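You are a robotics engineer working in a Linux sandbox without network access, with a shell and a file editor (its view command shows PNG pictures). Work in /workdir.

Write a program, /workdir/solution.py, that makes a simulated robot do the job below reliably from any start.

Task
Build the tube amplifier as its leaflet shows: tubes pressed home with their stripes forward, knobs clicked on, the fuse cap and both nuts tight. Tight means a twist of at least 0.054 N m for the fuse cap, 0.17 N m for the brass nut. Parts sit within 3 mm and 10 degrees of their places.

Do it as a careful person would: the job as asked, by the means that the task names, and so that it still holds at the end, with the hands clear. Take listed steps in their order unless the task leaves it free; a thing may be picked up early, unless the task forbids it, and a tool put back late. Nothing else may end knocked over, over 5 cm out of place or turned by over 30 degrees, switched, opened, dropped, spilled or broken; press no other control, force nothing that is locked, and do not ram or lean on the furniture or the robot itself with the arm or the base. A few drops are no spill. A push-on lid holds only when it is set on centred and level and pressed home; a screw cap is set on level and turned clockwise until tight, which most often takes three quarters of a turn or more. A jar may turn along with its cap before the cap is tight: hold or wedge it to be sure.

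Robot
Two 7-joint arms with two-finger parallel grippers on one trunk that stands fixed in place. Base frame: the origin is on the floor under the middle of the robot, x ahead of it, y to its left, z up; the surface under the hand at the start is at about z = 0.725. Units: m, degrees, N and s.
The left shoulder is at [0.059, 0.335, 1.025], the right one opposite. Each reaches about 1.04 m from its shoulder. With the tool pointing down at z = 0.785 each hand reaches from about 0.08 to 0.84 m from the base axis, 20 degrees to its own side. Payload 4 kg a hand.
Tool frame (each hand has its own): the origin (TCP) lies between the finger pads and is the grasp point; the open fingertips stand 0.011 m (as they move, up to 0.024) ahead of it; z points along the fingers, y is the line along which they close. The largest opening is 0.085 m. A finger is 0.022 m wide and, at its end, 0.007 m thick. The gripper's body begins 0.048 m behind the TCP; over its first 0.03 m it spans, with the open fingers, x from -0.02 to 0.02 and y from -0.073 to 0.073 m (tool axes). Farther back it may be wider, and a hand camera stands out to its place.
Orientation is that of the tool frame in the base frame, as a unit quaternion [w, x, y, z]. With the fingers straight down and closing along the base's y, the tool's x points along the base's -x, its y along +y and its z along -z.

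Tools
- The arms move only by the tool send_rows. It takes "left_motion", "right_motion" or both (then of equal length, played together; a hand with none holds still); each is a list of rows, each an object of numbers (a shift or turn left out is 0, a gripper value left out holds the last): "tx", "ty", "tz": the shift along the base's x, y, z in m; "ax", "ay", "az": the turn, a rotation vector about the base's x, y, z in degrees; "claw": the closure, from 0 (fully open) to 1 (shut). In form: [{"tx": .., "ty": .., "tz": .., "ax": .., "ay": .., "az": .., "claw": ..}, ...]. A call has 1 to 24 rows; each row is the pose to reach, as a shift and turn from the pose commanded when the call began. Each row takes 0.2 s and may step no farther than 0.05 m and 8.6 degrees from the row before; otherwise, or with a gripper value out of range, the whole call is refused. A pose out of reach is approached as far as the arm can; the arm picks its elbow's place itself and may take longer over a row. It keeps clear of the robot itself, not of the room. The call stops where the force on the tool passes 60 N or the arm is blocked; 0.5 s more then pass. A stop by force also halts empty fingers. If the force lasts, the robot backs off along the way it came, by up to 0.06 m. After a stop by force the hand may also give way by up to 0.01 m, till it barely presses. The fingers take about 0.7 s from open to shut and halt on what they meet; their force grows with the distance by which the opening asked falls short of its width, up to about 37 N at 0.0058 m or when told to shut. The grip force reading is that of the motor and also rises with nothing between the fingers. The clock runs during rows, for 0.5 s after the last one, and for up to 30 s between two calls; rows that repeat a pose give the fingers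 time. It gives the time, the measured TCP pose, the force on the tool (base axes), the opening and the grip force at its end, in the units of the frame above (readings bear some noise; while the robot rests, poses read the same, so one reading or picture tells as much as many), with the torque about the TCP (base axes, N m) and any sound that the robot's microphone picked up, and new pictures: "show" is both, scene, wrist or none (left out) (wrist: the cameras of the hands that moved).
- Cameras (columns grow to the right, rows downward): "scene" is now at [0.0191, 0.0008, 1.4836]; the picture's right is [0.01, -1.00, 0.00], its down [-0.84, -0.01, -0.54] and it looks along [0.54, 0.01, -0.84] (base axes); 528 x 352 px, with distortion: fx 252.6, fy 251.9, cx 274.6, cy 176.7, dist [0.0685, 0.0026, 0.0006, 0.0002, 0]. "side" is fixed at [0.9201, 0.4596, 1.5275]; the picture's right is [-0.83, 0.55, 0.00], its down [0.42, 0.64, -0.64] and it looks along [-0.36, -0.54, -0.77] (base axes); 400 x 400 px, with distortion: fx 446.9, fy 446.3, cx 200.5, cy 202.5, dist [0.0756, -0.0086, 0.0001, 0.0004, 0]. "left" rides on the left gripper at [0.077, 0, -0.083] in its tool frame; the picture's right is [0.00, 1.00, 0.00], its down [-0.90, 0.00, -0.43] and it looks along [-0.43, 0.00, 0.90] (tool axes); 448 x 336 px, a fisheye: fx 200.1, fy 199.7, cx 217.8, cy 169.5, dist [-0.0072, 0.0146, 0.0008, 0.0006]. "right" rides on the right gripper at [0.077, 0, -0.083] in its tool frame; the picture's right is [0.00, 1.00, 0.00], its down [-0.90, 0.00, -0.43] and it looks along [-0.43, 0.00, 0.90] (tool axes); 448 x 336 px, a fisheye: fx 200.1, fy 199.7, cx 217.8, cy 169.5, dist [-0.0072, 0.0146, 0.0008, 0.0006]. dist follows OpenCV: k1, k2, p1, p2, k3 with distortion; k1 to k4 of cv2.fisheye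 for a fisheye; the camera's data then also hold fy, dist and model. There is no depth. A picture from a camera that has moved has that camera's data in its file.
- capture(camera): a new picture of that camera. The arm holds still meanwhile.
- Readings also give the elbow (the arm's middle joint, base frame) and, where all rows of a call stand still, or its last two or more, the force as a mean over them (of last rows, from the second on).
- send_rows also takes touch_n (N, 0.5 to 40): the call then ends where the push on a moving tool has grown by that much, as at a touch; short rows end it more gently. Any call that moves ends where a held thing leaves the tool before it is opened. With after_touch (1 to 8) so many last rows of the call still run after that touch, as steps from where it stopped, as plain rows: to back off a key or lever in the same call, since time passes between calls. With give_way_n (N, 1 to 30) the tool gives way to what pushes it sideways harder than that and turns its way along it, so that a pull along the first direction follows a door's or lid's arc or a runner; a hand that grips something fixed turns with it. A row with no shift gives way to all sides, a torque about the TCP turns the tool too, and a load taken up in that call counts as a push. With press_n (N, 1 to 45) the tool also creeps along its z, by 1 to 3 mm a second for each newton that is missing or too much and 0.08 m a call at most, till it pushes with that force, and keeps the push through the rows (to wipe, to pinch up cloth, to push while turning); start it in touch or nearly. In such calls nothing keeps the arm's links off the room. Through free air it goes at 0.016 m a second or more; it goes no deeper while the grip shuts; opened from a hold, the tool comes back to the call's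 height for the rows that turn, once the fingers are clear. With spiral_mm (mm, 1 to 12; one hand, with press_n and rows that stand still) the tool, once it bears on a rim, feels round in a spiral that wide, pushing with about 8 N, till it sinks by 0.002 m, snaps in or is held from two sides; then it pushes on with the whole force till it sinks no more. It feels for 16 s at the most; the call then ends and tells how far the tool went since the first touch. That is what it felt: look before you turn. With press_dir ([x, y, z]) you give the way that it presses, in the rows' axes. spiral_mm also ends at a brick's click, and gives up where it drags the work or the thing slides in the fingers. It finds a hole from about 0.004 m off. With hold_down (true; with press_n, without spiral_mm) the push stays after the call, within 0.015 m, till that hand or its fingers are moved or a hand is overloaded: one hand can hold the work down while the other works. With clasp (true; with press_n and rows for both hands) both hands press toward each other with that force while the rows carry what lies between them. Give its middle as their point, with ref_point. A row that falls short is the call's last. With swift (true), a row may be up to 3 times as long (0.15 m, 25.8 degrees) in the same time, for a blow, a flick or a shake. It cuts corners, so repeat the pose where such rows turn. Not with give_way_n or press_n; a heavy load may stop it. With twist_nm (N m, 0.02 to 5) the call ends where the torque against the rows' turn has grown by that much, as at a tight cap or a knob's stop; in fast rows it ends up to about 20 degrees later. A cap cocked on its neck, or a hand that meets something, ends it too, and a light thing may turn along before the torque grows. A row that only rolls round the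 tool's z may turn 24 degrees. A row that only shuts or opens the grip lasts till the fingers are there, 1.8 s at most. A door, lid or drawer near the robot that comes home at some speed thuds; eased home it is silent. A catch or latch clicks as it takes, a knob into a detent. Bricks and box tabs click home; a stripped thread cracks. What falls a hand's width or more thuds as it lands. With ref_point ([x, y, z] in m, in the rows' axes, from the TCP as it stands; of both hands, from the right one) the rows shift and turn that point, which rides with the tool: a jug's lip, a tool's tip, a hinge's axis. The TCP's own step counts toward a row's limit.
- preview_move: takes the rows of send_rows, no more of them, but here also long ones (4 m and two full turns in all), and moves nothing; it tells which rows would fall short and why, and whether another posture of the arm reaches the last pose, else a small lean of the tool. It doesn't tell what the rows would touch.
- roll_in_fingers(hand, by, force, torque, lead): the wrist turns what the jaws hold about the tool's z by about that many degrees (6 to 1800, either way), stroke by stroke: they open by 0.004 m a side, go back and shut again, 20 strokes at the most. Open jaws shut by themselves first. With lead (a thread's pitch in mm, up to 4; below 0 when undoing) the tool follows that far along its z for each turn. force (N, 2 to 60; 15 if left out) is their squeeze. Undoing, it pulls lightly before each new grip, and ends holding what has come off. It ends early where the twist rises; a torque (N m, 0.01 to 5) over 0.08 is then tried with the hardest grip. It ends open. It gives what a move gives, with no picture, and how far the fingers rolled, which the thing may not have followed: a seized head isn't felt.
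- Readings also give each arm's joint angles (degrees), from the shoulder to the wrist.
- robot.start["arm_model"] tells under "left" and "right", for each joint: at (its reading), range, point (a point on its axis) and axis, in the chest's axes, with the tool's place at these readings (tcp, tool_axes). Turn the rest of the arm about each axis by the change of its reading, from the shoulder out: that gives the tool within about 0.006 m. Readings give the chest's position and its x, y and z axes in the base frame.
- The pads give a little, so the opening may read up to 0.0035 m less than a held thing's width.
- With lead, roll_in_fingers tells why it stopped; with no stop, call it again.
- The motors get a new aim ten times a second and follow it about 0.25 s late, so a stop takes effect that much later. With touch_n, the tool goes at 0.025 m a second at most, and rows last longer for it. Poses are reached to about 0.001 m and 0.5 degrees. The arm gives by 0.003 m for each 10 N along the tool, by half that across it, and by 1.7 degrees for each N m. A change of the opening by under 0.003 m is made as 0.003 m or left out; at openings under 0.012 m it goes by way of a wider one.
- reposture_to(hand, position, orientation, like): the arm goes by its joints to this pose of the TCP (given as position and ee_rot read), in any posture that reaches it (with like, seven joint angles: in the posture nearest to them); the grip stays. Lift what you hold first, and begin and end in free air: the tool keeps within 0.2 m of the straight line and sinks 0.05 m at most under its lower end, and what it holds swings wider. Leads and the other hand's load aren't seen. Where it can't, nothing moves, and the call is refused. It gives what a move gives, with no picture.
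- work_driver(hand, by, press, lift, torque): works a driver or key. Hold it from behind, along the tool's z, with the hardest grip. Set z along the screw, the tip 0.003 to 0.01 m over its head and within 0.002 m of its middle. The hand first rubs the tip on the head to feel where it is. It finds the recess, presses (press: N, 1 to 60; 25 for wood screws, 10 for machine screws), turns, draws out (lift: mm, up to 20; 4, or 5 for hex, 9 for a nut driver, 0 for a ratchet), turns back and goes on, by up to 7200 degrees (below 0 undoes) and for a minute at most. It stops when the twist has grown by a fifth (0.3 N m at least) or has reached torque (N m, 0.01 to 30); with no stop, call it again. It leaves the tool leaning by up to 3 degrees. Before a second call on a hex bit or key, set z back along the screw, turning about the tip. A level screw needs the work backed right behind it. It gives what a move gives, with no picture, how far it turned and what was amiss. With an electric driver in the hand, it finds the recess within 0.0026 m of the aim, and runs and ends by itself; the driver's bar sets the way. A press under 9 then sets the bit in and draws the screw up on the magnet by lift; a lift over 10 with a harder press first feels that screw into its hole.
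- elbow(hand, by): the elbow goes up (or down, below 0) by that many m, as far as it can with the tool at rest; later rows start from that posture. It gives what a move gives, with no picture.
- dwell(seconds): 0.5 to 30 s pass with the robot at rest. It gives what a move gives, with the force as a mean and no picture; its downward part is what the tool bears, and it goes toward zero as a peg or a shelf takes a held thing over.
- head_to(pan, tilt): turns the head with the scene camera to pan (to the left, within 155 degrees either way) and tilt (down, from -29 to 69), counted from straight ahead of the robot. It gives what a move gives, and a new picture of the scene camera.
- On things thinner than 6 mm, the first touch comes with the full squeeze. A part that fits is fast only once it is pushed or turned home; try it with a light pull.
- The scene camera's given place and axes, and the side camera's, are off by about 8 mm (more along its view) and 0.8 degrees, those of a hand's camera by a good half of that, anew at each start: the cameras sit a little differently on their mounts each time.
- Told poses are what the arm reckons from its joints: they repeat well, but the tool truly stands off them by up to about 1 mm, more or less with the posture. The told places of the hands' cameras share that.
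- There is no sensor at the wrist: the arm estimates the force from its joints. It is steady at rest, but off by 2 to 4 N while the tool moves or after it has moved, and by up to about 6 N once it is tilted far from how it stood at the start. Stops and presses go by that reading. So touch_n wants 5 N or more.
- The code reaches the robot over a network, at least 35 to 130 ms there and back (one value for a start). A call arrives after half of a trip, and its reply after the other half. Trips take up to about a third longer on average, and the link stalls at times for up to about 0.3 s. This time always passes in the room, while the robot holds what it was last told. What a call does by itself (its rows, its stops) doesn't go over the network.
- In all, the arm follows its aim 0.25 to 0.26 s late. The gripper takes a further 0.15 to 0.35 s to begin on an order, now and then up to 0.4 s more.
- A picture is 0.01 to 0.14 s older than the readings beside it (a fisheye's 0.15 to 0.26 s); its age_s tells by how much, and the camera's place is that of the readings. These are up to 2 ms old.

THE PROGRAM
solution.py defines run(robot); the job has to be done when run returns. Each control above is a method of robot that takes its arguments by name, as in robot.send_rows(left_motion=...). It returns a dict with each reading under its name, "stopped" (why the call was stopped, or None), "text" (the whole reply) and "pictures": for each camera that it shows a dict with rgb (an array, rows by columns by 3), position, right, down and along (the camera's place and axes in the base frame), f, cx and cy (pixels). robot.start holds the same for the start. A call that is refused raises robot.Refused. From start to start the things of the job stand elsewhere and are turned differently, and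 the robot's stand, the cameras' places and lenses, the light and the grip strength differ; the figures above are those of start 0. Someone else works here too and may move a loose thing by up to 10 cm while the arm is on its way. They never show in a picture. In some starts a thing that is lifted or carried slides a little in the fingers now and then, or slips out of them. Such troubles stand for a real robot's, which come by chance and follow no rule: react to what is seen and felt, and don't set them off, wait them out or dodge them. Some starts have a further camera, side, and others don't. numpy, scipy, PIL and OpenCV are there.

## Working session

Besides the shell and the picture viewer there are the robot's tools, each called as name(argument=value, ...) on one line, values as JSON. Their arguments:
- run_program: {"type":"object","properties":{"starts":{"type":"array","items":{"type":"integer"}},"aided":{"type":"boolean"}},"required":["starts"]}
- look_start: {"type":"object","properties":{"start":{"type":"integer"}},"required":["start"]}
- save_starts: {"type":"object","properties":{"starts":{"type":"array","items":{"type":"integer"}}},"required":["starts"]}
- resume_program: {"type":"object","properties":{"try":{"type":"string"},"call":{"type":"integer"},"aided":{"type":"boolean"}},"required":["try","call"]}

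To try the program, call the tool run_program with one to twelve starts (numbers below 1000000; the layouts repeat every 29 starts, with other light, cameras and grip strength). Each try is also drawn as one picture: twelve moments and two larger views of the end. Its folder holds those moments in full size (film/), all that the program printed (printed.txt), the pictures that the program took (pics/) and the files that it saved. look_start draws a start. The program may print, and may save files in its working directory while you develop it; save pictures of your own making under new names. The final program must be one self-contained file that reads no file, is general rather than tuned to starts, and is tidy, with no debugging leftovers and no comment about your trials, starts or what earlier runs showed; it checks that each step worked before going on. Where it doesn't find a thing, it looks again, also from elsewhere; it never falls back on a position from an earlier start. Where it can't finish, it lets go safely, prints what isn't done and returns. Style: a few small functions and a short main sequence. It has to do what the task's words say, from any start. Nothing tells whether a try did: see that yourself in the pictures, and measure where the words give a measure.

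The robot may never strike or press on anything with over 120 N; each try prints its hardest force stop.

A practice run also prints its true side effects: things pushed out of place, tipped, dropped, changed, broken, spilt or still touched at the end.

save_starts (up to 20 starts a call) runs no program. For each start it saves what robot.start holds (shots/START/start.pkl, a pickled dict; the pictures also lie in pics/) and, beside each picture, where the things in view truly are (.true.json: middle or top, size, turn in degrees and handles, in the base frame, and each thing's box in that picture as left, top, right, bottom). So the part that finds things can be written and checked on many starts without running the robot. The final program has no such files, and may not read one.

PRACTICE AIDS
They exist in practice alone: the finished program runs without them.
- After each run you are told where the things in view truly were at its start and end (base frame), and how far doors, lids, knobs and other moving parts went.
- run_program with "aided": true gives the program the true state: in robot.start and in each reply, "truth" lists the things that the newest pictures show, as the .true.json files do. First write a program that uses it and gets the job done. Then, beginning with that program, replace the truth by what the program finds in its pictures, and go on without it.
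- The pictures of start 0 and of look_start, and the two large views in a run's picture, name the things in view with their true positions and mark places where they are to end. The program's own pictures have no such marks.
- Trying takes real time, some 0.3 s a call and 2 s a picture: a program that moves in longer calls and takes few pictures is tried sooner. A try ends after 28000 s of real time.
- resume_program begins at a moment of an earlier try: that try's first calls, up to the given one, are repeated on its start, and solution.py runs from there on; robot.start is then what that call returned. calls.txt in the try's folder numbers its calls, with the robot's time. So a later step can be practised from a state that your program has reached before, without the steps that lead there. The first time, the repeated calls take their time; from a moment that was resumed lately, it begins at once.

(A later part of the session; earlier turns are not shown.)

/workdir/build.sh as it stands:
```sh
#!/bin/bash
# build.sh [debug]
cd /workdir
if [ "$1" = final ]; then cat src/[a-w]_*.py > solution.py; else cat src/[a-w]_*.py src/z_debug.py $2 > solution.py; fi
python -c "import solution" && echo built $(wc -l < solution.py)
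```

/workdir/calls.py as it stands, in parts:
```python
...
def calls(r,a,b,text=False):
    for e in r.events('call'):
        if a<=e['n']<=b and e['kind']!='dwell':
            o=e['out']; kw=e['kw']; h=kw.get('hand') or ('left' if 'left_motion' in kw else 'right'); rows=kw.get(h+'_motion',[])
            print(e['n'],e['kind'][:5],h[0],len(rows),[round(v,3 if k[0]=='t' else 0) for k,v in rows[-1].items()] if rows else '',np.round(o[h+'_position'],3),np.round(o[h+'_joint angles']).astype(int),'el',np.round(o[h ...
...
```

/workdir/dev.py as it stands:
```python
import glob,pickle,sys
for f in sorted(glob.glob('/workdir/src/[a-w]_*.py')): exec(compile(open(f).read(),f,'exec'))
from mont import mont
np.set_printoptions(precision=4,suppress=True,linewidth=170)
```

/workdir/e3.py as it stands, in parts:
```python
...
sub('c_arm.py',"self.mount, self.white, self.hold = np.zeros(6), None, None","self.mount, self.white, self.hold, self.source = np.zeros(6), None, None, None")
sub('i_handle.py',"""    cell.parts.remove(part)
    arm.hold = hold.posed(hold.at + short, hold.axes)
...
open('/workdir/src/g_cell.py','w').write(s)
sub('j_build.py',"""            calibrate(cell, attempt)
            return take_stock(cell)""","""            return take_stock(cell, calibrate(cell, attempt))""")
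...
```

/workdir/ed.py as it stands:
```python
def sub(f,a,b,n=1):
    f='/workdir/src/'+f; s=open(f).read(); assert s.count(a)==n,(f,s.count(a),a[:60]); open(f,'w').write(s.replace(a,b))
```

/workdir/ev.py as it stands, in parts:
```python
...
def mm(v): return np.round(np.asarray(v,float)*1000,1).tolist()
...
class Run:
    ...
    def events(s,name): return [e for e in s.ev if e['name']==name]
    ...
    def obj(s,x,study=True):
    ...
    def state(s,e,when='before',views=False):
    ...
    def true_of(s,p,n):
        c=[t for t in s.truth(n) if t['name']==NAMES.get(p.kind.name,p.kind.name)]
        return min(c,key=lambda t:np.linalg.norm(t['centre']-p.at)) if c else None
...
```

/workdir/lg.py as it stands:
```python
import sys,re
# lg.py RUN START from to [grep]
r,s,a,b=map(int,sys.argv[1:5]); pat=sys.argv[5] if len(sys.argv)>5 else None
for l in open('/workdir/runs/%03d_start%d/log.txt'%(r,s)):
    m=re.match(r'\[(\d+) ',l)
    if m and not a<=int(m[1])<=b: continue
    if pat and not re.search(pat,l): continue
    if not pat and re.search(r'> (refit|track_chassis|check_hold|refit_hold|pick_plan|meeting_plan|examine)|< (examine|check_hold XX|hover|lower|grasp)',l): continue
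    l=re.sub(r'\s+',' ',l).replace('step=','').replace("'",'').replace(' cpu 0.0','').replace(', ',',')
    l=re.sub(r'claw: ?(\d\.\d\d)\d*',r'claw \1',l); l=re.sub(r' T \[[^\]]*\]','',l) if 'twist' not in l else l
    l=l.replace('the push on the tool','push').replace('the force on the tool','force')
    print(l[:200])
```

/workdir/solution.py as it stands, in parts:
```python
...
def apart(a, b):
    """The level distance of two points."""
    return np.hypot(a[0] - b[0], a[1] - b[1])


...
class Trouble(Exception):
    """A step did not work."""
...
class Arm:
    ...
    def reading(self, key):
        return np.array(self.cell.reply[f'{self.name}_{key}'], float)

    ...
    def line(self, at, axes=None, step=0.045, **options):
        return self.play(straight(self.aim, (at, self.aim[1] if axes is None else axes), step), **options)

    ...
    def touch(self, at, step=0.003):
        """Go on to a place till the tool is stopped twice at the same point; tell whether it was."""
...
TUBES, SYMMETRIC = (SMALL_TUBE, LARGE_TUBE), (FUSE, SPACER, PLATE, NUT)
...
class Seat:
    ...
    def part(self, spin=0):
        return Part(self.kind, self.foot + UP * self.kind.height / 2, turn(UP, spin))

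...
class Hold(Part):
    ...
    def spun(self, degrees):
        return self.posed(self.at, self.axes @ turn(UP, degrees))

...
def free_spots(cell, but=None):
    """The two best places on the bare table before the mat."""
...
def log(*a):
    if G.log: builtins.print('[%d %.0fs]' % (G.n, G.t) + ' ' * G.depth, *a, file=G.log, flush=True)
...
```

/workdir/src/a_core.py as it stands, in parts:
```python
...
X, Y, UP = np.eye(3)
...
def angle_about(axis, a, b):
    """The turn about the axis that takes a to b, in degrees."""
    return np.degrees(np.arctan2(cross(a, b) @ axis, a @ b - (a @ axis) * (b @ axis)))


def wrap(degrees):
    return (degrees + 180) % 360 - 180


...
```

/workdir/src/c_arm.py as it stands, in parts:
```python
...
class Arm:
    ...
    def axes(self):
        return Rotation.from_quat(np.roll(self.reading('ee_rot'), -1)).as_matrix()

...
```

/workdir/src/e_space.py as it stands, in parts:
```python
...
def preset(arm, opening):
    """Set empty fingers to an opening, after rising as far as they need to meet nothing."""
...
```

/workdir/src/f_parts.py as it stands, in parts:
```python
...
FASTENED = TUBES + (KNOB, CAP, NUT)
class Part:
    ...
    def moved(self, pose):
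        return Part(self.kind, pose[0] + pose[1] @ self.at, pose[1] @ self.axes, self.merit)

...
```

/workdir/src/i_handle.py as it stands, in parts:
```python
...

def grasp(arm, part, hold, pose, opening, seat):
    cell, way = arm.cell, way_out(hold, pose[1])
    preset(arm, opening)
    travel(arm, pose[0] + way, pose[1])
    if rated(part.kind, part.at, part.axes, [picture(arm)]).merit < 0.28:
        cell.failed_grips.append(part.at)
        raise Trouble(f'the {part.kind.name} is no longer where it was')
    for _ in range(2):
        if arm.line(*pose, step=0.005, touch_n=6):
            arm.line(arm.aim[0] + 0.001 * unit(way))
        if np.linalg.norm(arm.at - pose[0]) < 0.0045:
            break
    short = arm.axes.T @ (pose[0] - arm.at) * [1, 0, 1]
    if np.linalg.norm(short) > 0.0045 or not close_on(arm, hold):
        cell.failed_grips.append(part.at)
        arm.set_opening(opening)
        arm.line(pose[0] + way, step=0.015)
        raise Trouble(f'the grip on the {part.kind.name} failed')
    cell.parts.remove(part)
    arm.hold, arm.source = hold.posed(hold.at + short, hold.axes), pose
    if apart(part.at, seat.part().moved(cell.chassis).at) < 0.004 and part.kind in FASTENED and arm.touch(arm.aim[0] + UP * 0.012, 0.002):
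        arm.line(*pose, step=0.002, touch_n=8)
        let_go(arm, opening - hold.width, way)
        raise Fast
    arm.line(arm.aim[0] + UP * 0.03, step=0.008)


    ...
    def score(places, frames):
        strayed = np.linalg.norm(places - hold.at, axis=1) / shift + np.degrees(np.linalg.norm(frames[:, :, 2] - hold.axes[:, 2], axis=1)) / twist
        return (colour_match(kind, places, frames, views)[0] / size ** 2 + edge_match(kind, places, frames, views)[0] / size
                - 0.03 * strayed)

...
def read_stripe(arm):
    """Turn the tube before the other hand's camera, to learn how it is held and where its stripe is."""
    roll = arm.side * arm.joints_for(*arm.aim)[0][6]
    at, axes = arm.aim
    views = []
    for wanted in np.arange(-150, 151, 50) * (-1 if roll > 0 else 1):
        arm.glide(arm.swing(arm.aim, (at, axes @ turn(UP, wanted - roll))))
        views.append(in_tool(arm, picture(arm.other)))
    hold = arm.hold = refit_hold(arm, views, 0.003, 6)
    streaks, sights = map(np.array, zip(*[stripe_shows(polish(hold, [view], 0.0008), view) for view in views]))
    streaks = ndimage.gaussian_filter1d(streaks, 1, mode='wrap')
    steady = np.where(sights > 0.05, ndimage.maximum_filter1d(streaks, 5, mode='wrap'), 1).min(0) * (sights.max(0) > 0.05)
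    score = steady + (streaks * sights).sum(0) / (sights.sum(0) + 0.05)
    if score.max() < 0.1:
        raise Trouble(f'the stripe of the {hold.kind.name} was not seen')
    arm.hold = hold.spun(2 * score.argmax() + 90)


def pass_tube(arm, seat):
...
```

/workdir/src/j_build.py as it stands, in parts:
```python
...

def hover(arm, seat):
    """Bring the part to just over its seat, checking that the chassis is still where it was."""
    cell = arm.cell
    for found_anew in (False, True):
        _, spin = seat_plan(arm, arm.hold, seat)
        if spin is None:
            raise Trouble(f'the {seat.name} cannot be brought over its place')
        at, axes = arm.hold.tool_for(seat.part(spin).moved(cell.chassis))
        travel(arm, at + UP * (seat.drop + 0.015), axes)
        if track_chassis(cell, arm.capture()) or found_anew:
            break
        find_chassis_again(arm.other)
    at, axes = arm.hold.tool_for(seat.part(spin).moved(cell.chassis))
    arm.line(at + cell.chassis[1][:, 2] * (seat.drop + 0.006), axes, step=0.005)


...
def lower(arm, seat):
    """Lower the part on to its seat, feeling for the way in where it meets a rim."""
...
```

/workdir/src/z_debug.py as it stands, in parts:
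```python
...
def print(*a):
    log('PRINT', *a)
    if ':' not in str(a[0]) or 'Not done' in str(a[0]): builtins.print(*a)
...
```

```bash
cd /workdir && cat > t12.py <<'EOF'
from ev import *
for s in (29,31,32,34,36,38,45,49,55):
    r=Run(24,s); calls={x['n']:x for x in r.events('call')}
    for e in r.events('read_stripe'):
        if 'error' in e: continue
        hv=min((x for x in r.events('hover') if x['n']>e['n']),key=lambda x:x['n'],default=None)
        if not hv or hv['n']-e['n']>14: continue
        c=r.state(e,'after'); arm=r.obj(e['args'][0]); h=arm.hold; errs=[]
        for k in sorted(r.truths):
            if e['n0']<=k<=hv['n']:
                c.reply=calls[max(j for j in calls if j<=k)]['out']; p=h.moved((arm.at,arm.axes)); t=r.true_of(p,k)
                if t and np.linalg.norm(p.at-t['centre'])<0.02: errs.append(round(wrap(angle_about(UP,X,p.axes[:,0])-t['yaw'])))
        ws=[round(calls[j]['out'][arm.name+'_width']*1e4) for j in sorted(calls) if e['n']-3<=j<=hv['n']]
        print(s,hv['n'],h.kind.name[0],errs,ws,'lean %.0f'%h.lean)
EOF
python t12.py; python lg.py 24 31 520 530 | cut -c1-200
```

```text
29 303 s [1, 1, 2, 3, 2, 3, 3, 2] [289, 289, 289, 289, 289, 289, 289, 289] lean -0
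29 381 s [0, 1, 1, 2, 1, 0, 0, 0] [286, 286, 286, 286, 286, 286, 286] lean -3
29 439 l [4, 6, 8, 2, 2, 5, 5, 5] [377, 377, 377, 377, 377, 377, 377] lean 12
29 492 l [1, 1, 1, 0, 0, 0, 0, 1] [381, 381, 381, 381, 381, 381] lean 11
31 334 s [-1, -1, 2, 3, 2, 2, 0, 1] [291, 291, 291, 291, 291, 291, 291] lean -2
31 401 s [1, -2, -4, -2, -3, -5, 1, -2] [291, 291, 291, 291, 288, 288, 288, 288, 288] lean 1
31 466 l [2, 2, 3, 3, 1, 1, 3, 2] [375, 375, 375, 375, 375, 375, 375] lean -0
31 526 l [-1, 0, 0, 0, 0, 0, 0, -7] [381, 381, 381, 375, 375, 375, 375] lean 1
32 305 s [1, 1, 2, 1, 0, 1, 3, 2] [287, 287, 287, 287, 287, 287, 287] lean -0
32 374 s [-1, 1, 2, 2, 2, 1, -1, 1] [284, 284, 284, 284, 284, 284, 284, 284] lean -2
32 430 l [3, 4, 14, 1, 0, 2, 5, 3] [376, 376, 376, 376, 376, 376, 376] lean 9
32 489 l [-1, 0, -1, -1, 0, 0, 0, -1] [376, 376, 376, 376, 376, 376, 376, 376] lean -0
34 324 s [2, 2, 3, 4, 2, 2, 5, 3] [284, 284, 284, 284, 284, 284, 284] lean 1
34 404 s [-1, 3, 2, 2, 4, 1, -1, 2] [288, 288, 288, 288, 288, 288, 288, 288] lean -5
34 457 l [-1, -1, -1, 1, 1, 1, 0, 0] [380, 380, 380, 380, 380, 380] lean -1
34 511 l [-1, -1, -1, 0, 0, 0, 0, 0] [380, 380, 380, 380, 380, 380] lean -0
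36 395 s [0, -1, -2, -1, -1, -1, -1, -1] [288, 288, 288, 288, 288, 288] lean -0
36 488 s [1, 1, 0, 0, 1, 1, 1, 0] [293, 293, 293, 293, 293, 293, 293, 293] lean -1
36 624 l [1, 2, 2, 1, 2, 1, 0, 2] [380, 380, 380, 380, 380, 380, 380, 380] lean -1
36 691 l [2, 1, 2, 2, 2, 1, 2, 2] [380, 380, 380, 380, 380, 380, 380] lean -0
38 288 s [0, 0, 0, 2, 1, 1, 1, 1] [287, 287, 287, 287, 287, 287] lean -0
38 358 s [1, 0, -1, -1, 0, -1, 0, 7] [290, 290, 290, 287, 287, 287, 287, 287] lean -1
38 415 l [-3, -1, 0, 0, -3, -2, -1, -2] [380, 380, 380, 380, 380, 380, 380] lean -1
38 471 l [-2, -1, -2, -1, 0, 0, -2, -4] [380, 380, 380, 380, 380, 380, 380] lean -1
45 521 s [0, -2, -1, -1, -1, -1, 0, -1] [283, 283, 283, 283, 283, 283, 283] lean -1
45 590 s [0, 0, -1, 0, 1, 0, 0, 0] [293, 293, 293, 293, 293, 289, 289] lean -1
45 672 l [0, 0, -1, -2, -1, -1, -2, -1] [380, 380, 380, 380, 380, 380, 380, 380] lean -1
45 849 l [1, 1, 1, 3, 2, 2, 4, 2] [380, 380, 380, 380, 380, 380, 380, 380, 380, 380] lean 0
49 333 s [1, 1, 1, 0, 0, 0, 1, 1] [287, 287, 287, 287, 287, 287] lean 1
49 466 s [3, 2, 3, 0, -2, -2, -3, 0] [287, 287, 287, 287, 287, 287, 287] lean -7
49 531 l [-3, -3, -4, -3, 0, 1, 0, -1] [384, 384, 384, 384, 384, 384, 384] lean -0
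49 651 l [-1, 0, -1, 0, 0, 0, 0, 0] [381, 381, 381, 381, 381, 381, 381] lean -9
55 352 s [-1, 1, 3, 3, 2, 2, -1, 2] [291, 291, 291, 291, 291, 291, 291, 291] lean 0
55 406 s [0, -1, -1, -1, 0, 0, -1, 0] [288, 288, 288, 288, 288, 288] lean 0
55 459 l [-1, -1, -1, 1, 0, 1, 0, 0] [381, 381, 381, 381, 381, 381] lean -0
55 514 l [-2, -1, -2, 0, 0, 0, 0, 0] [381, 381, 381, 381, 381, 381] lean -0
[520 1154s] < refit_hold <hold large tube top lean 1 at [-1.2,0.0,28.2]> cpu 1.0 err [-0.3,-0.7,-0.9] tilt 55/54 yaw 163/163.0 
[520 1154s] < read_stripe cpu 2.6 <hold large tube top lean 1 at [-1.2,0.0,28.2]> err [-0.3,-0.7,-0.9] tilt 55/54 yaw 163/163.0 
[520 1154s] > insert left right large tube 
[520 1154s] > hover left right large tube 
[525 1172s] < track_chassis True cpu 0.3 (chassis err [0.7,-0.6,-1.0] yaw 17.4/17.0 tilt 1.8/2,[<hold large tube top lean 1 at [-1.2,0.0,28.2]> err [-0.2,-0.3,-1.6] tilt 2/2 yaw 18/25.0]) 
[526 1175s] > lower left right large tube 
[527 1177s] . l {touch_n: 6} (foot,[63.6,-0.8,12.9]) F [-0.4,-1.5,-0.8] w 0.0375 row 4 (left hand): force changed by as much as was asked; the commanded po 
[528 1180s] . l {press_n: 9,spiral_mm: 3} (foot,[63.3,1.1,2.1]) F [-0.7,-1.0,1.8] w 0.0375 row 4 (left hand): it sank and bears again,or is held from two sides; the commanded pose 
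[528 1180s] > press_home left 3 
[529 1182s] . l {press_n: 18} (foot,[64.2,1.4,0.3]) F [-4.8,2.2,15.6] w 0.0375 snap 
[530 1183s] < press_home True 
```

```bash
cd /workdir && grep -n -E 'PRINT|> grasp|< grasp|! grasp' runs/024_start40/log.txt | head -12 | cut -c1-150; python - <<'EOF'
from ev import *
r=Run(24,40)
g=[e for e in r.events('grasp') if e['args'][1][1]=='fuse cap']
e=g[1]
for x in r.events('call'):
    if e['n']-3<=x['n']<=e['n']+4:
        o=x['out']; h='left' if 'left_motion' in x['kw'] else 'right'
        print(x['n'],x['kind'],h,mm(o[h+'_position']),o[h+'_contact_force'],o[h+'_torque'],o[h+'_width'],(o['stopped'] or '')[:50])
EOF
```

```text
24:[101 204s]  > grasp left <cover [492.8, 208.6, 752.5] tilt 1 m 1.08> <hold cover top lean 0 at [0.0, 0.0, 20.3]> ([0.493, 0.209, 0.773] z[0.02, 0.0
26:[108 217s]  < grasp  cpu 0.2 
50:[137 273s]  > grasp right <fuse [711.2, -252.0, 751.0] tilt 0 m 1.04> <hold fuse top lean 0 at [0.0, 0.0, 33.0]> ([0.711, -0.252, 0.784] z[0.0, 0.0
52:[144 285s]  < grasp  cpu 0.3 
75:[168 324s]  > grasp right <fuse cap [628.7, -53.4, 745.0] tilt 0 m 0.98> <hold fuse cap top lean 0 at [0.0, 0.0, 20.3]> ([0.629, -0.053, 0.765] z[-
77:[176 343s]  < grasp  cpu 0.3 
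133:[292 528s]  PRINT fuse cap: the fuse cap did not get tight
142:[305 552s]  > grasp left <fuse cap [464.8, 59.7, 795.3] tilt 2 m 0.99> <hold fuse cap top lean 0 at [0.0, 0.0, 20.3]> ([0.465, 0.06, 0.816] z[-0.0
144:[313 572s]  < grasp  cpu 0.4 
159:[329 603s]  PRINT fuse cap: the fuse cap is not home
168:[342 620s]  > grasp left <fuse cap [459.0, 71.2, 785.8] tilt 5 m 0.67> <hold fuse cap top lean 0 at [0.0, 0.0, 20.3]> ([0.459, 0.073, 0.806] z[0.0
170:[352 648s]  < grasp  cpu 29.4 
311 send_rows left [465.2, 60.5, 814.5] [1.3, -0.9, 0.0] [0.13, 0.0, 0.24] 0.0401 
312 send_rows left [465.2, 60.6, 815.4] [0.8, -1.8, 0.9] [0.28, -0.08, 0.18] 0.0197 
313 send_rows left [463.5, 59.6, 836.6] [2.9, -6.0, -16.1] [0.12, -0.08, -0.09] 0.0197 
314 send_rows left [462.6, 59.5, 838.8] [3.7, -5.6, -16.3] [0.12, 0.16, -0.06] 0.0197 
315 dwell right [420.2, -360.1, 940.1] [0.8, 2.2, 2.5] [-0.35, 0.37, 0.17] 0.0 
316 send_rows left [464.4, 61.7, 847.6] [2.4, -3.9, -17.0] [0.33, 0.14, -0.05] 0.0197 
317 dwell right [420.2, -360.1, 940.1] [0.6, 3.1, 3.1] [-0.41, 0.3, 0.2] 0.0 
```

```bash
cd /workdir && cat > e4.py <<'EOF'
from ed import sub
sub('i_handle.py',"""    if apart(part.at, seat.part().moved(cell.chassis).at) < 0.004 and part.kind in FASTENED and arm.touch(arm.aim[0] + UP * 0.012, 0.002):
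        arm.line(*pose, step=0.002, touch_n=8)
""","""    if apart(part.at, seat.part().moved(cell.chassis).at) < 0.005 and part.kind in FASTENED and resists(arm):
""")
sub('i_handle.py','''def grasp(arm''','''def resists(arm):
    """Whether what the fingers hold resists a light pull."""
    at, before = arm.aim[0], arm.reading('contact_force')[2]
    arm.line(at + UP * 0.005, step=0.002)
    pull = before - arm.reading('contact_force')[2]
    if pull > 7:
        arm.line(at, step=0.002)
    return pull > 7


def grasp(arm''')
sub('i_handle.py',"""    at, axes = arm.aim
    views = []
""","""    (at, axes), opening, views = arm.aim, arm.opening, []
""")
sub('i_handle.py',"""    arm.hold = hold.spun(2 * score.argmax() + 90)
""","""    arm.hold = hold.spun(2 * score.argmax() + 90)
    arm.hold.width = opening
""")
sub('j_build.py',"""    hover(arm, seat)
    lower(arm, seat)
""","""    hover(arm, seat)
    if seat.kind in TUBES and abs(arm.opening - arm.hold.width) > 0.00015 and cell.troubles < 2:
        raise Trouble(f'the {seat.name} has shifted in the fingers')
    lower(arm, seat)
""")
EOF
python e4.py; cat > src/x_spin.py <<'EOF'


_read = read_stripe
def read_stripe(arm):
    _read(arm)
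    c = arm.cell
    if c.seats[0].name.startswith('left') and not c.troubles:
        k = int(abs(c.robot.start['left_position'][0]) * 1e4) + len(c.seats)
        err = (9, -11, 13, -16, 20, -9, 11, -13, 16, -20, 26)[k % 11]
        w = arm.hold.width; arm.hold = arm.hold.spun(err); log('PRINT inject: spin', err)
EOF
./build.sh debug src/x_spin.py; cat fake.py | head -30; python -m pyflakes solution.py 2>/dev/null | head
```

```text
built 2128
class Kinematics:
    def __init__(self, model, chest):
        self.at = np.radians(model['at'])
        self.low, self.high = np.radians(model['range']).T
        self.points = np.array(model['point']) + chest
        self.axes = unit(model['axis'])
        self.tcp = np.array(model['tcp']) + chest
        self.tool = frame(np.array(model['tool_axes'][2]),np.array(model['tool_axes'][0]))
    def forward(self, q):
        R, t, points, axes = np.eye(3), np.zeros(3), [], []
        for point, axis, angle in zip(self.points, self.axes, q - self.at):
            points.append(R @ point + t)
            axes.append(R @ axis)
            R = R @ rotmat(axis * angle)
            t = points[-1] - R @ point
        return R @ self.tcp + t, R @ self.tool, np.array(points), np.array(axes)
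    def follow(self, q, p, R, steps=12,W=np.ones(7)):
        for _ in range(steps):
            at, axes_now, points, axes = self.forward(q)
            error = np.r_[p - at, 0.3 * cv2.Rodrigues(R @ axes_now.T)[0].ravel()]
            if np.abs(error).max() < 3e-4: break
            J = np.r_[np.cross(axes, at - points).T, 0.3 * axes.T]
            step = W*(J.T @ np.linalg.solve((J*W) @ J.T + 2e-4 * np.eye(6), error))
            q = q + step * min(1.0, 0.3 / np.abs(step).max())
        return q, np.abs(error).max()
class Fake:
    def __init__(s,start):
        s.start=pickle.load(open(f'shots/{start}/start.pkl','rb')); s.r=dict(s.start)
        s.K={h:Kinematics(s.start['arm_model'][h],np.array(s.start['chest position'])) for h in('left','right')}
        s.q={h:s.K[h].at.copy() for h in s.K}
```

```bash
cd /workdir && cat > names.py <<'EOF'
import dis,builtins,types,solution
src=open('/workdir/solution.py').read(); code=compile(src,'s','exec'); used=set()
def walk(c):
    for i in dis.get_instructions(c):
        if i.opname in('LOAD_GLOBAL','LOAD_NAME'):
            used.add(i.argval)
            if not hasattr(solution,i.argval) and not hasattr(builtins,i.argval) and i.opname=='LOAD_GLOBAL': print('undefined',i.argval,c.co_name)
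    for k in c.co_consts:
        if isinstance(k,types.CodeType): walk(k)
walk(code); print('unused',[n for n in vars(solution) if n not in used and not n.startswith('_')])
EOF
python names.py; cat > t13.py <<'EOF'
from ev import *
r=Run(24,29)
class Rb:
    pass
for e in r.events('feel_top')+r.events('examine')+r.events('grasp')+r.events('screw'):
    c=r.state(e); 
    for arm in c.arms:
        if arm.hold or arm.at[2]>0.93: continue
        log=[]; arm.line=lambda at,axes=None,**k: log.append(mm(at-arm.aim[0])); arm.set_opening=lambda o: None
        t0=time.process_time(); preset(arm,0 if e['name']=='feel_top' else 0.085)
        if log: print(e['name'],e['n0'],c.seats[0].name,log,'%.2f'%(time.process_time()-t0))
print(free_spots(c,8))
EOF
python t13.py | head -30
```

```text
unused []
feel_top 524 left spacer [[0.0, 0.0, 10.0]] 0.04
feel_top 648 guard plate [[0.0, 0.0, 20.0]] 0.04
feel_top 680 guard plate [[0.0, 0.0, 20.0]] 0.04
feel_top 716 guard plate [[0.0, 0.0, 20.0]] 0.05
[array([0.41 , 0.003, 0.725]), array([0.41 , 0.103, 0.725]), array([ 0.37 , -0.097,  0.725]), array([ 0.41 , -0.197,  0.725]), array([0.41 , 0.203, 0.725]), array([ 0.49 , -0.257,  0.725]), array([0.49 , 0.263, 0.725]), array([ 0.35 , -0.277,  0.725])]
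```

run_program(starts=[35,37,42,43,48,50,52,56,57,70], aided=true)

```text
start 35: the program ran to its end; ended at 2376 s after 1162 calls; force stops 0; side effects: amp small1 on the floor; picture: runs/025_start35/film.png
truly, at the start (base frame, m): amplifier chassis middle [0.544, 0.011, 0.776], turned 23.0 degrees; transformer cover middle [0.54, 0.179, 0.755], turned -172.0 degrees; guard plate middle [0.753, 0.002, 0.749], turned -90.0 degrees; spacer middle [0.695, -0.208, 0.752], turned 43.0 degrees; spacer middle [0.807, -0.07, 0.742], turned -58.0 degrees; large tube middle [0.763, 0.245, 0.787], turned -90.0 degrees; large tube middle [0.763, 0.181, 0.787], turned -90.0 degrees; small tube middle [0.671, 0.322, 0.744], turned -163.0 degrees; small tube middle [0.624, 0.193, 0.75], turned 153.0 degrees; brass nut middle [0.591, -0.215, 0.741], turned -90.0 degrees; brass nut middle [0.588, -0.141, 0.741], turned -10.0 degrees; amplifier knob middle [0.64, -0.301, 0.733], turned -42.0 degrees; amplifier knob middle [0.504, -0.209, 0.733], turned 140.0 degrees; amplifier knob middle [0.655, -0.155, 0.743], turned -128.0 degrees; fuse cap middle [0.751, -0.278, 0.735], turned 12.0 degrees; folded orange t-shirt middle [0.643, -0.441, 0.756], turned -89.0 degrees
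truly, at the end (base frame, m): amplifier chassis middle [0.543, 0.011, 0.776], turned 23.0 degrees; transformer cover middle [0.495, 0.045, 0.787], turned -157.0 degrees; guard plate middle [0.753, 0.002, 0.749], turned -90.0 degrees; spacer middle [0.695, -0.208, 0.752], turned 43.0 degrees; spacer middle [0.807, -0.07, 0.742], turned -58.0 degrees; large tube middle [0.763, 0.245, 0.787], turned -90.0 degrees; large tube middle [0.763, 0.181, 0.787], turned -90.0 degrees; small tube middle [0.524, -0.002, 0.808], turned 27.0 degrees; small tube middle [0.593, 0.172, 0.016], turned -53.0 degrees; brass nut middle [0.591, -0.215, 0.741], turned -90.0 degrees; brass nut middle [0.588, -0.141, 0.741], turned -10.0 degrees; amplifier knob middle [0.64, -0.301, 0.733], turned -42.0 degrees; amplifier knob middle [0.504, -0.209, 0.733], turned 140.0 degrees; amplifier knob middle [0.655, -0.155, 0.743], turned -128.0 degrees; fuse cap middle [0.593, 0.086, 0.796], turned 55.0 degrees; folded orange t-shirt middle [0.643, -0.441, 0.756], turned -89.0 degrees
Not done: right small tube, left large tube, right large tube, left spacer, right spacer, guard plate, left nut, right nut, left knob, middle knob, right knob
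t 2376 calls 1162 real 2989 cpu 643 rss 295

start 37: the program ran to its end; ended at 2366 s after 1245 calls; force stops 0; side effects: none; picture: runs/025_start37/film.png
truly, at the start (base frame, m): amplifier chassis middle [0.497, -0.118, 0.776], turned 2.0 degrees; transformer cover middle [0.487, 0.143, 0.755], turned -131.0 degrees; guard plate middle [0.703, -0.048, 0.749], turned -90.0 degrees; spacer middle [0.735, -0.33, 0.742], turned 38.0 degrees; spacer middle [0.757, -0.185, 0.742], turned 173.0 degrees; large tube middle [0.495, 0.041, 0.754], turned 77.0 degrees; large tube middle [0.539, 0.28, 0.744], turned -69.0 degrees; small tube middle [0.567, 0.068, 0.75], turned -118.0 degrees; small tube middle [0.677, 0.246, 0.74], turned 58.0 degrees; brass nut middle [0.583, -0.228, 0.741], turned -13.0 degrees; brass nut middle [0.622, -0.285, 0.741], turned 73.0 degrees; amplifier knob middle [0.5, -0.264, 0.743], turned 145.0 degrees; amplifier knob middle [0.488, -0.341, 0.737], turned -171.0 degrees; amplifier knob middle [0.663, -0.278, 0.743], turned -174.0 degrees; fuse cap middle [0.77, -0.272, 0.735], turned -87.0 degrees; green work mat middle [0.608, -0.048, 0.738], turned -90.0 degrees
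truly, at the end (base frame, m): amplifier chassis middle [0.496, -0.117, 0.776], turned 1.0 degrees; transformer cover middle [0.464, -0.068, 0.788], turned 1.0 degrees; guard plate middle [0.495, -0.122, 0.805], turned 1.0 degrees; spacer middle [0.379, -0.124, 0.783], turned 60.0 degrees; spacer middle [0.613, -0.12, 0.788], turned -45.0 degrees; large tube middle [0.431, -0.123, 0.817], turned -10.0 degrees; large tube middle [0.559, -0.121, 0.82], turned 1.0 degrees; small tube middle [0.473, -0.122, 0.808], turned 2.0 degrees; small tube middle [0.517, -0.122, 0.809], turned 1.0 degrees; brass nut middle [0.612, -0.12, 0.816], turned -53.0 degrees; brass nut middle [0.378, -0.124, 0.811], turned -137.0 degrees; amplifier knob middle [0.437, -0.17, 0.778], turned -31.0 degrees; amplifier knob middle [0.557, -0.168, 0.781], turned 158.0 degrees; amplifier knob middle [0.497, -0.169, 0.779], turned -17.0 degrees; fuse cap middle [0.57, -0.066, 0.796], turned 21.0 degrees; orange t-shirt middle [0.629, 0.383, 0.752], its own corners (two of the hem, then the upper outer ends) [[0.613, 0.314, 0.726], [0.518, 0.449, 0.732], [0.655, 0.459, 0.727], [0.642, 0.381, 0.726]], the middle of its top edge [0.657, 0.445, 0.731], 20% lying open
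The amplifier is built.
t 2366 calls 1245 real 2909 cpu 407 rss 294

start 42: the program ran to its end; ended at 2183 s after 1096 calls; force stops 0; side effects: none; picture: runs/025_start42/film.png
truly, at the start (base frame, m): amplifier chassis middle [0.563, 0.002, 0.778], turned -90.0 degrees; transformer cover middle [0.488, 0.244, 0.755], turned -118.0 degrees; guard plate middle [0.703, 0.002, 0.749], turned -90.0 degrees; spacer middle [0.516, -0.231, 0.752], turned -157.0 degrees; spacer middle [0.456, -0.255, 0.742], turned -174.0 degrees; large tube middle [0.713, 0.245, 0.787], turned -90.0 degrees; large tube middle [0.713, 0.181, 0.787], turned -90.0 degrees; small tube middle [0.622, 0.183, 0.776], turned 13.0 degrees; small tube middle [0.528, 0.335, 0.741], turned -62.0 degrees; brass nut middle [0.564, -0.172, 0.741], turned -22.0 degrees; brass nut middle [0.603, -0.282, 0.731], turned -103.0 degrees; amplifier knob middle [0.518, -0.166, 0.743], turned -33.0 degrees; amplifier knob middle [0.456, -0.195, 0.738], turned 19.0 degrees; amplifier knob middle [0.515, -0.279, 0.738], turned -65.0 degrees; fuse cap middle [0.665, -0.252, 0.745], turned -52.0 degrees; orange t-shirt middle [0.629, 0.433, 0.752], its own corners (two of the hem, then the upper outer ends) [[0.613, 0.364, 0.726], [0.518, 0.499, 0.732], [0.655, 0.509, 0.727], [0.642, 0.431, 0.726]], the middle of its top edge [0.657, 0.495, 0.731], 20% lying open
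truly, at the end (base frame, m): amplifier chassis middle [0.564, 0.002, 0.778], turned -90.0 degrees; transformer cover middle [0.613, 0.033, 0.791], turned 89.0 degrees; guard plate middle [0.559, 0.003, 0.807], turned -90.0 degrees; spacer middle [0.559, 0.12, 0.788], turned 0.0 degrees; spacer middle [0.559, -0.114, 0.788], turned -28.0 degrees; large tube middle [0.558, 0.066, 0.821], turned -100.0 degrees; large tube middle [0.559, -0.062, 0.821], turned -90.0 degrees; small tube middle [0.559, 0.024, 0.811], turned -97.0 degrees; small tube middle [0.559, -0.02, 0.811], turned -91.0 degrees; brass nut middle [0.558, 0.119, 0.816], turned -180.0 degrees; brass nut middle [0.559, -0.115, 0.816], turned -118.0 degrees; amplifier knob middle [0.512, 0.002, 0.782], turned 48.0 degrees; amplifier knob middle [0.512, -0.058, 0.782], turned 1.0 degrees; amplifier knob middle [0.511, 0.062, 0.782], turned 143.0 degrees; fuse cap middle [0.614, -0.073, 0.797], turned 172.0 degrees; folded orange t-shirt middle [0.593, -0.441, 0.756], turned -89.0 degrees
The amplifier is built.
t 2183 calls 1096 real 2603 cpu 325 rss 295

start 43: the program ran to its end; ended at 2130 s after 1127 calls; force stops 0; side effects: none; picture: runs/025_start43/film.png
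truly, at the start (base frame, m): amplifier chassis middle [0.51, 0.027, 0.775], turned 2.0 degrees; transformer cover middle [0.5, 0.19, 0.752], turned -119.0 degrees; guard plate middle [0.749, 0.018, 0.749], turned -90.0 degrees; spacer middle [0.776, -0.197, 0.752], turned -78.0 degrees; spacer middle [0.719, -0.132, 0.752], turned -91.0 degrees; large tube middle [0.759, 0.261, 0.787], turned -90.0 degrees; large tube middle [0.624, 0.264, 0.754], turned 2.0 degrees; small tube middle [0.566, 0.267, 0.75], turned -19.0 degrees; small tube middle [0.569, 0.182, 0.751], turned -20.0 degrees; brass nut middle [0.691, 0.014, 0.741], turned -153.0 degrees; brass nut middle [0.798, -0.278, 0.731], turned 42.0 degrees; amplifier knob middle [0.529, -0.232, 0.743], turned -98.0 degrees; amplifier knob middle [0.583, -0.089, 0.743], turned 40.0 degrees; amplifier knob middle [0.602, -0.244, 0.743], turned 117.0 degrees; fuse cap middle [0.635, -0.088, 0.745], turned -70.0 degrees; green work mat middle [0.654, 0.018, 0.738], turned -90.0 degrees
truly, at the end (base frame, m): amplifier chassis middle [0.508, 0.027, 0.775], turned 1.0 degrees; transformer cover middle [0.475, 0.076, 0.786], turned -179.0 degrees; guard plate middle [0.506, 0.021, 0.804], turned 1.0 degrees; spacer middle [0.624, 0.024, 0.791], turned 45.0 degrees; spacer middle [0.391, 0.02, 0.778], turned -147.0 degrees; large tube middle [0.442, 0.021, 0.814], turned 8.0 degrees; large tube middle [0.569, 0.023, 0.821], turned 2.0 degrees; small tube middle [0.528, 0.022, 0.808], turned 0.0 degrees; small tube middle [0.484, 0.022, 0.806], turned 2.0 degrees; brass nut middle [0.389, 0.02, 0.806], turned 62.0 degrees; brass nut middle [0.623, 0.024, 0.819], turned -170.0 degrees; amplifier knob middle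 [0.509, -0.025, 0.778], turned -55.0 degrees; amplifier knob middle [0.449, -0.026, 0.775], turned 94.0 degrees; amplifier knob middle [0.569, -0.024, 0.782], turned -171.0 degrees; fuse cap middle [0.581, 0.078, 0.798], turned -40.0 degrees; folded orange t-shirt middle [0.643, -0.441, 0.756], turned -89.0 degrees
The amplifier is built.
t 2130 calls 1127 real 2772 cpu 302 rss 294

start 48: the program ran to its end; ended at 2326 s after 1173 calls; force stops 0; side effects: none; picture: runs/025_start48/film.png
truly, at the start (base frame, m): amplifier chassis middle [0.504, -0.098, 0.775], turned -29.0 degrees; transformer cover middle [0.522, 0.173, 0.755], turned 8.0 degrees; fuse middle [0.753, -0.314, 0.751], turned -89.0 degrees; guard plate middle [0.738, -0.075, 0.749], turned -89.0 degrees; spacer middle [0.765, -0.343, 0.752], turned -160.0 degrees; spacer middle [0.811, -0.261, 0.732], turned 91.0 degrees; large tube middle [0.816, 0.184, 0.744], turned 87.0 degrees; large tube middle [0.744, 0.105, 0.787], turned -89.0 degrees; small tube middle [0.582, 0.2, 0.747], turned -176.0 degrees; small tube middle [0.597, 0.108, 0.75], turned 162.0 degrees; brass nut middle [0.739, -0.283, 0.741], turned -40.0 degrees; brass nut middle [0.635, -0.295, 0.741], turned 111.0 degrees; amplifier knob middle [0.534, -0.287, 0.743], turned 149.0 degrees; amplifier knob middle [0.625, -0.364, 0.733], turned 51.0 degrees; amplifier knob middle [0.714, -0.235, 0.743], turned -171.0 degrees; fuse cap middle [0.574, -0.338, 0.745], turned 50.0 degrees
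truly, at the end (base frame, m): amplifier chassis middle [0.5, -0.099, 0.775], turned -28.0 degrees; transformer cover middle [0.496, -0.041, 0.788], turned -29.0 degrees; fuse middle [0.589, -0.091, 0.789], turned -132.0 degrees; guard plate middle [0.495, -0.104, 0.804], turned -28.0 degrees; spacer middle [0.394, -0.048, 0.779], turned -41.0 degrees; spacer middle [0.6, -0.159, 0.79], turned 134.0 degrees; large tube middle [0.439, -0.073, 0.815], turned -35.0 degrees; large tube middle [0.552, -0.134, 0.821], turned -30.0 degrees; small tube middle [0.515, -0.114, 0.808], turned -30.0 degrees; small tube middle [0.477, -0.093, 0.806], turned -29.0 degrees; brass nut middle [0.598, -0.159, 0.818], turned 136.0 degrees; brass nut middle [0.393, -0.048, 0.807], turned -3.0 degrees; amplifier knob middle [0.422, -0.116, 0.774], turned 102.0 degrees; amplifier knob middle [0.528, -0.173, 0.78], turned -164.0 degrees; amplifier knob middle [0.475, -0.145, 0.777], turned 141.0 degrees; fuse cap middle [0.589, -0.091, 0.799], turned -121.0 degrees
The amplifier is built.
t 2326 calls 1173 real 2903 cpu 369 rss 294

start 50: the program ran to its end; ended at 2469 s after 1120 calls; force stops 0; side effects: none; picture: runs/025_start50/film.png
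truly, at the start (base frame, m): amplifier chassis middle [0.542, 0.007, 0.776], turned 13.0 degrees; transformer cover middle [0.535, 0.29, 0.75], turned 9.0 degrees; guard plate middle [0.753, 0.002, 0.749], turned -90.0 degrees; spacer middle [0.699, -0.287, 0.732], turned -5.0 degrees; spacer middle [0.627, -0.293, 0.732], turned 3.0 degrees; large tube middle [0.763, 0.245, 0.787], turned -90.0 degrees; large tube middle [0.815, 0.169, 0.744], turned -4.0 degrees; small tube middle [0.694, 0.293, 0.74], turned 74.0 degrees; small tube middle [0.678, 0.181, 0.776], turned -90.0 degrees; brass nut middle [0.672, -0.21, 0.741], turned 132.0 degrees; brass nut middle [0.622, -0.126, 0.741], turned -147.0 degrees; amplifier knob middle [0.599, -0.196, 0.743], turned 147.0 degrees; amplifier knob middle [0.696, -0.122, 0.743], turned -91.0 degrees; amplifier knob middle [0.57, -0.135, 0.743], turned 42.0 degrees; fuse cap middle [0.774, -0.28, 0.735], turned 1.0 degrees; folded orange t-shirt middle [0.643, -0.441, 0.756], turned -89.0 degrees
truly, at the end (base frame, m): amplifier chassis middle [0.542, 0.007, 0.776], turned 13.0 degrees; transformer cover middle [0.501, 0.048, 0.788], turned 13.0 degrees; guard plate middle [0.753, 0.002, 0.749], turned -90.0 degrees; spacer middle [0.699, -0.287, 0.732], turned -5.0 degrees; spacer middle [0.627, -0.293, 0.732], turned 3.0 degrees; large tube middle [0.763, 0.245, 0.787], turned -90.0 degrees; large tube middle [0.815, 0.169, 0.743], turned -6.0 degrees; small tube middle [0.694, 0.293, 0.74], turned 74.0 degrees; small tube middle [0.521, -0.003, 0.808], turned 4.0 degrees; brass nut middle [0.672, -0.21, 0.741], turned 132.0 degrees; brass nut middle [0.622, -0.126, 0.741], turned -147.0 degrees; amplifier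 knob middle [0.599, -0.196, 0.743], turned 147.0 degrees; amplifier knob middle [0.696, -0.122, 0.743], turned -91.0 degrees; amplifier knob middle [0.57, -0.135, 0.743], turned 42.0 degrees; fuse cap middle [0.603, 0.072, 0.796], turned -154.0 degrees; folded orange t-shirt middle [0.643, -0.441, 0.756], turned -89.0 degrees
Not done: right small tube, left large tube, right large tube, left spacer, right spacer, guard plate, left nut, right nut, left knob, middle knob, right knob
t 2469 calls 1120 real 2994 cpu 694 rss 295

start 52: the program ran to its end; ended at 2320 s after 1192 calls; force stops 0; side effects: none; picture: runs/025_start52/film.png
truly, at the start (base frame, m): amplifier chassis middle [0.483, -0.107, 0.775], turned 11.0 degrees; transformer cover middle [0.564, 0.097, 0.755], turned 109.0 degrees; guard plate middle [0.704, -0.097, 0.749], turned -90.0 degrees; spacer middle [0.597, -0.242, 0.752], turned 161.0 degrees; spacer middle [0.766, -0.181, 0.737], turned 1.0 degrees; large tube middle [0.714, 0.146, 0.787], turned -90.0 degrees; large tube middle [0.714, 0.082, 0.787], turned -90.0 degrees; small tube middle [0.629, 0.146, 0.776], turned -90.0 degrees; small tube middle [0.451, 0.149, 0.746], turned 139.0 degrees; brass nut middle [0.646, 0.022, 0.741], turned -89.0 degrees; brass nut middle [0.614, -0.378, 0.736], turned 139.0 degrees; amplifier knob middle [0.51, -0.253, 0.743], turned 110.0 degrees; amplifier knob middle [0.515, -0.307, 0.743], turned 172.0 degrees; amplifier knob middle [0.654, -0.312, 0.743], turned -162.0 degrees; fuse cap middle [0.661, -0.356, 0.745], turned -137.0 degrees; folded orange t-shirt middle [0.593, -0.541, 0.756], turned -89.0 degrees
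truly, at the end (base frame, m): amplifier chassis middle [0.48, -0.107, 0.775], turned 9.0 degrees; transformer cover middle [0.443, -0.063, 0.787], turned -171.0 degrees; guard plate middle [0.481, -0.112, 0.805], turned 9.0 degrees; spacer middle [0.366, -0.131, 0.782], turned 62.0 degrees; spacer middle [0.596, -0.093, 0.789], turned 25.0 degrees; large tube middle [0.417, -0.123, 0.817], turned 1.0 degrees; large tube middle [0.543, -0.102, 0.82], turned 10.0 degrees; small tube middle [0.459, -0.116, 0.807], turned 11.0 degrees; small tube middle [0.502, -0.109, 0.809], turned 9.0 degrees; brass nut middle [0.365, -0.131, 0.81], turned 157.0 degrees; brass nut middle [0.595, -0.093, 0.817], turned 34.0 degrees; amplifier knob middle [0.43, -0.168, 0.778], turned 82.0 degrees; amplifier knob middle [0.489, -0.159, 0.779], turned 8.0 degrees; amplifier knob middle [0.548, -0.149, 0.781], turned -173.0 degrees; fuse cap middle [0.546, -0.046, 0.796], turned 107.0 degrees; orange t-shirt middle [0.629, 0.333, 0.752], its own corners (two of the hem, then the upper outer ends) [[0.613, 0.264, 0.726], [0.518, 0.399, 0.732], [0.655, 0.41, 0.727], [0.642, 0.331, 0.726]], the middle of its top edge [0.656, 0.395, 0.731], 20% lying open
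The amplifier is built.
t 2320 calls 1192 real 3024 cpu 412 rss 295

start 56: the program ran to its end; ended at 2145 s after 1052 calls; force stops 0; side effects: none; picture: runs/025_start56/film.png
truly, at the start (base frame, m): amplifier chassis middle [0.613, 0.002, 0.778], turned -90.0 degrees; transformer cover middle [0.533, 0.219, 0.755], turned -66.0 degrees; fuse middle [0.763, -0.238, 0.751], turned -90.0 degrees; guard plate middle [0.753, 0.002, 0.749], turned -90.0 degrees; spacer middle [0.51, -0.185, 0.742], turned 173.0 degrees; spacer middle [0.584, -0.25, 0.752], turned 139.0 degrees; large tube middle [0.877, 0.298, 0.744], turned -159.0 degrees; large tube middle [0.763, 0.181, 0.787], turned -90.0 degrees; small tube middle [0.703, 0.289, 0.74], turned -105.0 degrees; small tube middle [0.633, 0.218, 0.75], turned -16.0 degrees; brass nut middle [0.717, -0.175, 0.741], turned -168.0 degrees; brass nut middle [0.508, -0.252, 0.736], turned 100.0 degrees; amplifier knob middle [0.703, -0.231, 0.743], turned 74.0 degrees; amplifier knob middle [0.505, -0.003, 0.733], turned -178.0 degrees; amplifier knob middle [0.551, -0.165, 0.743], turned -113.0 degrees; fuse cap middle [0.773, -0.281, 0.735], turned 22.0 degrees
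truly, at the end (base frame, m): amplifier chassis middle [0.613, 0.002, 0.778], turned -90.0 degrees; transformer cover middle [0.664, 0.032, 0.791], turned -90.0 degrees; fuse middle [0.664, -0.073, 0.787], turned 15.0 degrees; guard plate middle [0.753, 0.002, 0.749], turned -90.0 degrees; spacer middle [0.51, -0.185, 0.742], turned 173.0 degrees; spacer middle [0.584, -0.25, 0.752], turned 139.0 degrees; large tube middle [0.877, 0.298, 0.744], turned -159.0 degrees; large tube middle [0.763, 0.181, 0.787], turned -90.0 degrees; small tube middle [0.703, 0.289, 0.74], turned -105.0 degrees; small tube middle [0.608, 0.024, 0.811], turned -88.0 degrees; brass nut middle [0.717, -0.175, 0.741], turned -168.0 degrees; brass nut middle [0.508, -0.251, 0.736], turned 97.0 degrees; amplifier knob middle [0.703, -0.231, 0.743], turned 74.0 degrees; amplifier knob middle [0.505, -0.003, 0.733], turned -178.0 degrees; amplifier knob middle [0.551, -0.165, 0.743], turned -113.0 degrees; fuse cap middle [0.663, -0.073, 0.797], turned 146.0 degrees
Not done: right small tube, left large tube, right large tube, left spacer, right spacer, guard plate, left nut, right nut, left knob, middle knob, right knob
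t 2144 calls 1052 real 2687 cpu 548 rss 295

start 57: the program ran to its end; ended at 2566 s after 1296 calls; force stops 0; side effects: stall tray was pushed out of place; picture: runs/025_start57/film.png
truly, at the start (base frame, m): amplifier chassis middle [0.474, -0.145, 0.775], turned -163.0 degrees; transformer cover middle [0.528, 0.116, 0.755], turned 104.0 degrees; guard plate middle [0.703, -0.148, 0.749], turned -90.0 degrees; spacer middle [0.668, -0.357, 0.752], turned -121.0 degrees; spacer middle [0.458, -0.341, 0.742], turned -49.0 degrees; large tube middle [0.776, 0.081, 0.747], turned -85.0 degrees; large tube middle [0.713, 0.031, 0.787], turned -90.0 degrees; small tube middle [0.571, 0.039, 0.75], turned -53.0 degrees; small tube middle [0.507, 0.02, 0.75], turned 9.0 degrees; brass nut middle [0.622, -0.301, 0.741], turned -47.0 degrees; brass nut middle [0.617, -0.425, 0.737], turned -108.0 degrees; amplifier knob middle [0.454, -0.423, 0.733], turned 18.0 degrees; amplifier knob middle [0.588, -0.377, 0.743], turned -7.0 degrees; amplifier knob middle [0.747, -0.407, 0.743], turned 104.0 degrees; fuse cap middle [0.506, -0.414, 0.745], turned 142.0 degrees; folded orange t-shirt middle [0.593, -0.591, 0.756], turned -89.0 degrees
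truly, at the end (base frame, m): amplifier chassis middle [0.474, -0.144, 0.775], turned -163.0 degrees; transformer cover middle [0.516, -0.183, 0.79], turned -163.0 degrees; guard plate middle [0.703, -0.148, 0.749], turned -90.0 degrees; spacer middle [0.669, -0.357, 0.752], turned -121.0 degrees; spacer middle [0.458, -0.341, 0.742], turned -49.0 degrees; large tube middle [0.776, 0.081, 0.747], turned -84.0 degrees; large tube middle [0.532, -0.121, 0.82], turned -160.0 degrees; small tube middle [0.492, -0.133, 0.808], turned -162.0 degrees; small tube middle [0.45, -0.146, 0.807], turned -163.0 degrees; brass nut middle [0.623, -0.301, 0.741], turned -47.0 degrees; brass nut middle [0.617, -0.425, 0.737], turned -100.0 degrees; amplifier knob middle [0.454, -0.423, 0.733], turned 18.0 degrees; amplifier knob middle [0.588, -0.377, 0.743], turned -7.0 degrees; amplifier knob middle [0.747, -0.407, 0.743], turned 104.0 degrees; fuse cap middle [0.416, -0.214, 0.792], turned 60.0 degrees; orange t-shirt middle [0.629, 0.283, 0.752], its own corners (two of the hem, then the upper outer ends) [[0.613, 0.214, 0.726], [0.518, 0.349, 0.732], [0.655, 0.36, 0.727], [0.642, 0.281, 0.726]], the middle of its top edge [0.656, 0.345, 0.731], 20% lying open
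Not done: right large tube, left spacer, right spacer, guard plate, left nut, right nut, left knob, middle knob, right knob
t 2566 calls 1296 real 2984 cpu 502 rss 294

start 70: the program ran to its end; ended at 2390 s after 1151 calls; force stops 0; side effects: none; picture: runs/025_start70/film.png
truly, at the start (base frame, m): amplifier chassis middle [0.526, -0.008, 0.775], turned 35.0 degrees; transformer cover middle [0.558, 0.22, 0.755], turned -98.0 degrees; guard plate middle [0.756, 0.01, 0.749], turned -89.0 degrees; spacer middle [0.729, -0.287, 0.732], turned -178.0 degrees; spacer middle [0.747, -0.141, 0.752], turned 62.0 degrees; large tube middle [0.836, 0.251, 0.744], turned -33.0 degrees; large tube middle [0.763, 0.19, 0.787], turned -89.0 degrees; small tube middle [0.649, 0.314, 0.741], turned 97.0 degrees; small tube middle [0.711, 0.341, 0.74], turned -10.0 degrees; brass nut middle [0.604, -0.192, 0.741], turned 169.0 degrees; brass nut middle [0.771, -0.186, 0.741], turned 168.0 degrees; amplifier knob middle [0.67, -0.28, 0.733], turned 136.0 degrees; amplifier knob middle [0.538, -0.181, 0.743], turned 72.0 degrees; amplifier knob middle [0.713, -0.182, 0.743], turned 13.0 degrees; fuse cap middle [0.597, -0.228, 0.745], turned -92.0 degrees; green work mat middle [0.661, 0.009, 0.738], turned -89.0 degrees
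truly, at the end (base frame, m): amplifier chassis middle [0.526, -0.008, 0.775], turned 35.0 degrees; transformer cover middle [0.472, 0.016, 0.786], turned -145.0 degrees; guard plate middle [0.756, 0.01, 0.749], turned -89.0 degrees; spacer middle [0.729, -0.287, 0.732], turned -178.0 degrees; spacer middle [0.747, -0.141, 0.752], turned 62.0 degrees; large tube middle [0.836, 0.251, 0.744], turned -33.0 degrees; large tube middle [0.762, 0.19, 0.787], turned -89.0 degrees; small tube middle [0.509, -0.024, 0.807], turned 34.0 degrees; small tube middle [0.711, 0.341, 0.74], turned -10.0 degrees; brass nut middle [0.604, -0.192, 0.741], turned 169.0 degrees; brass nut middle [0.77, -0.186, 0.741], turned 168.0 degrees; amplifier knob middle [0.67, -0.28, 0.733], turned 136.0 degrees; amplifier knob middle [0.538, -0.181, 0.743], turned 72.0 degrees; amplifier knob middle [0.712, -0.182, 0.743], turned 13.0 degrees; fuse cap middle [0.558, 0.076, 0.796], turned -86.0 degrees; folded orange t-shirt middle [0.643, -0.441, 0.756], turned -89.0 degrees
Not done: right small tube, left large tube, right large tube, left spacer, right spacer, guard plate, left nut, right nut, left knob, middle knob, right knob
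t 2390 calls 1151 real 2951 cpu 642 rss 293
```

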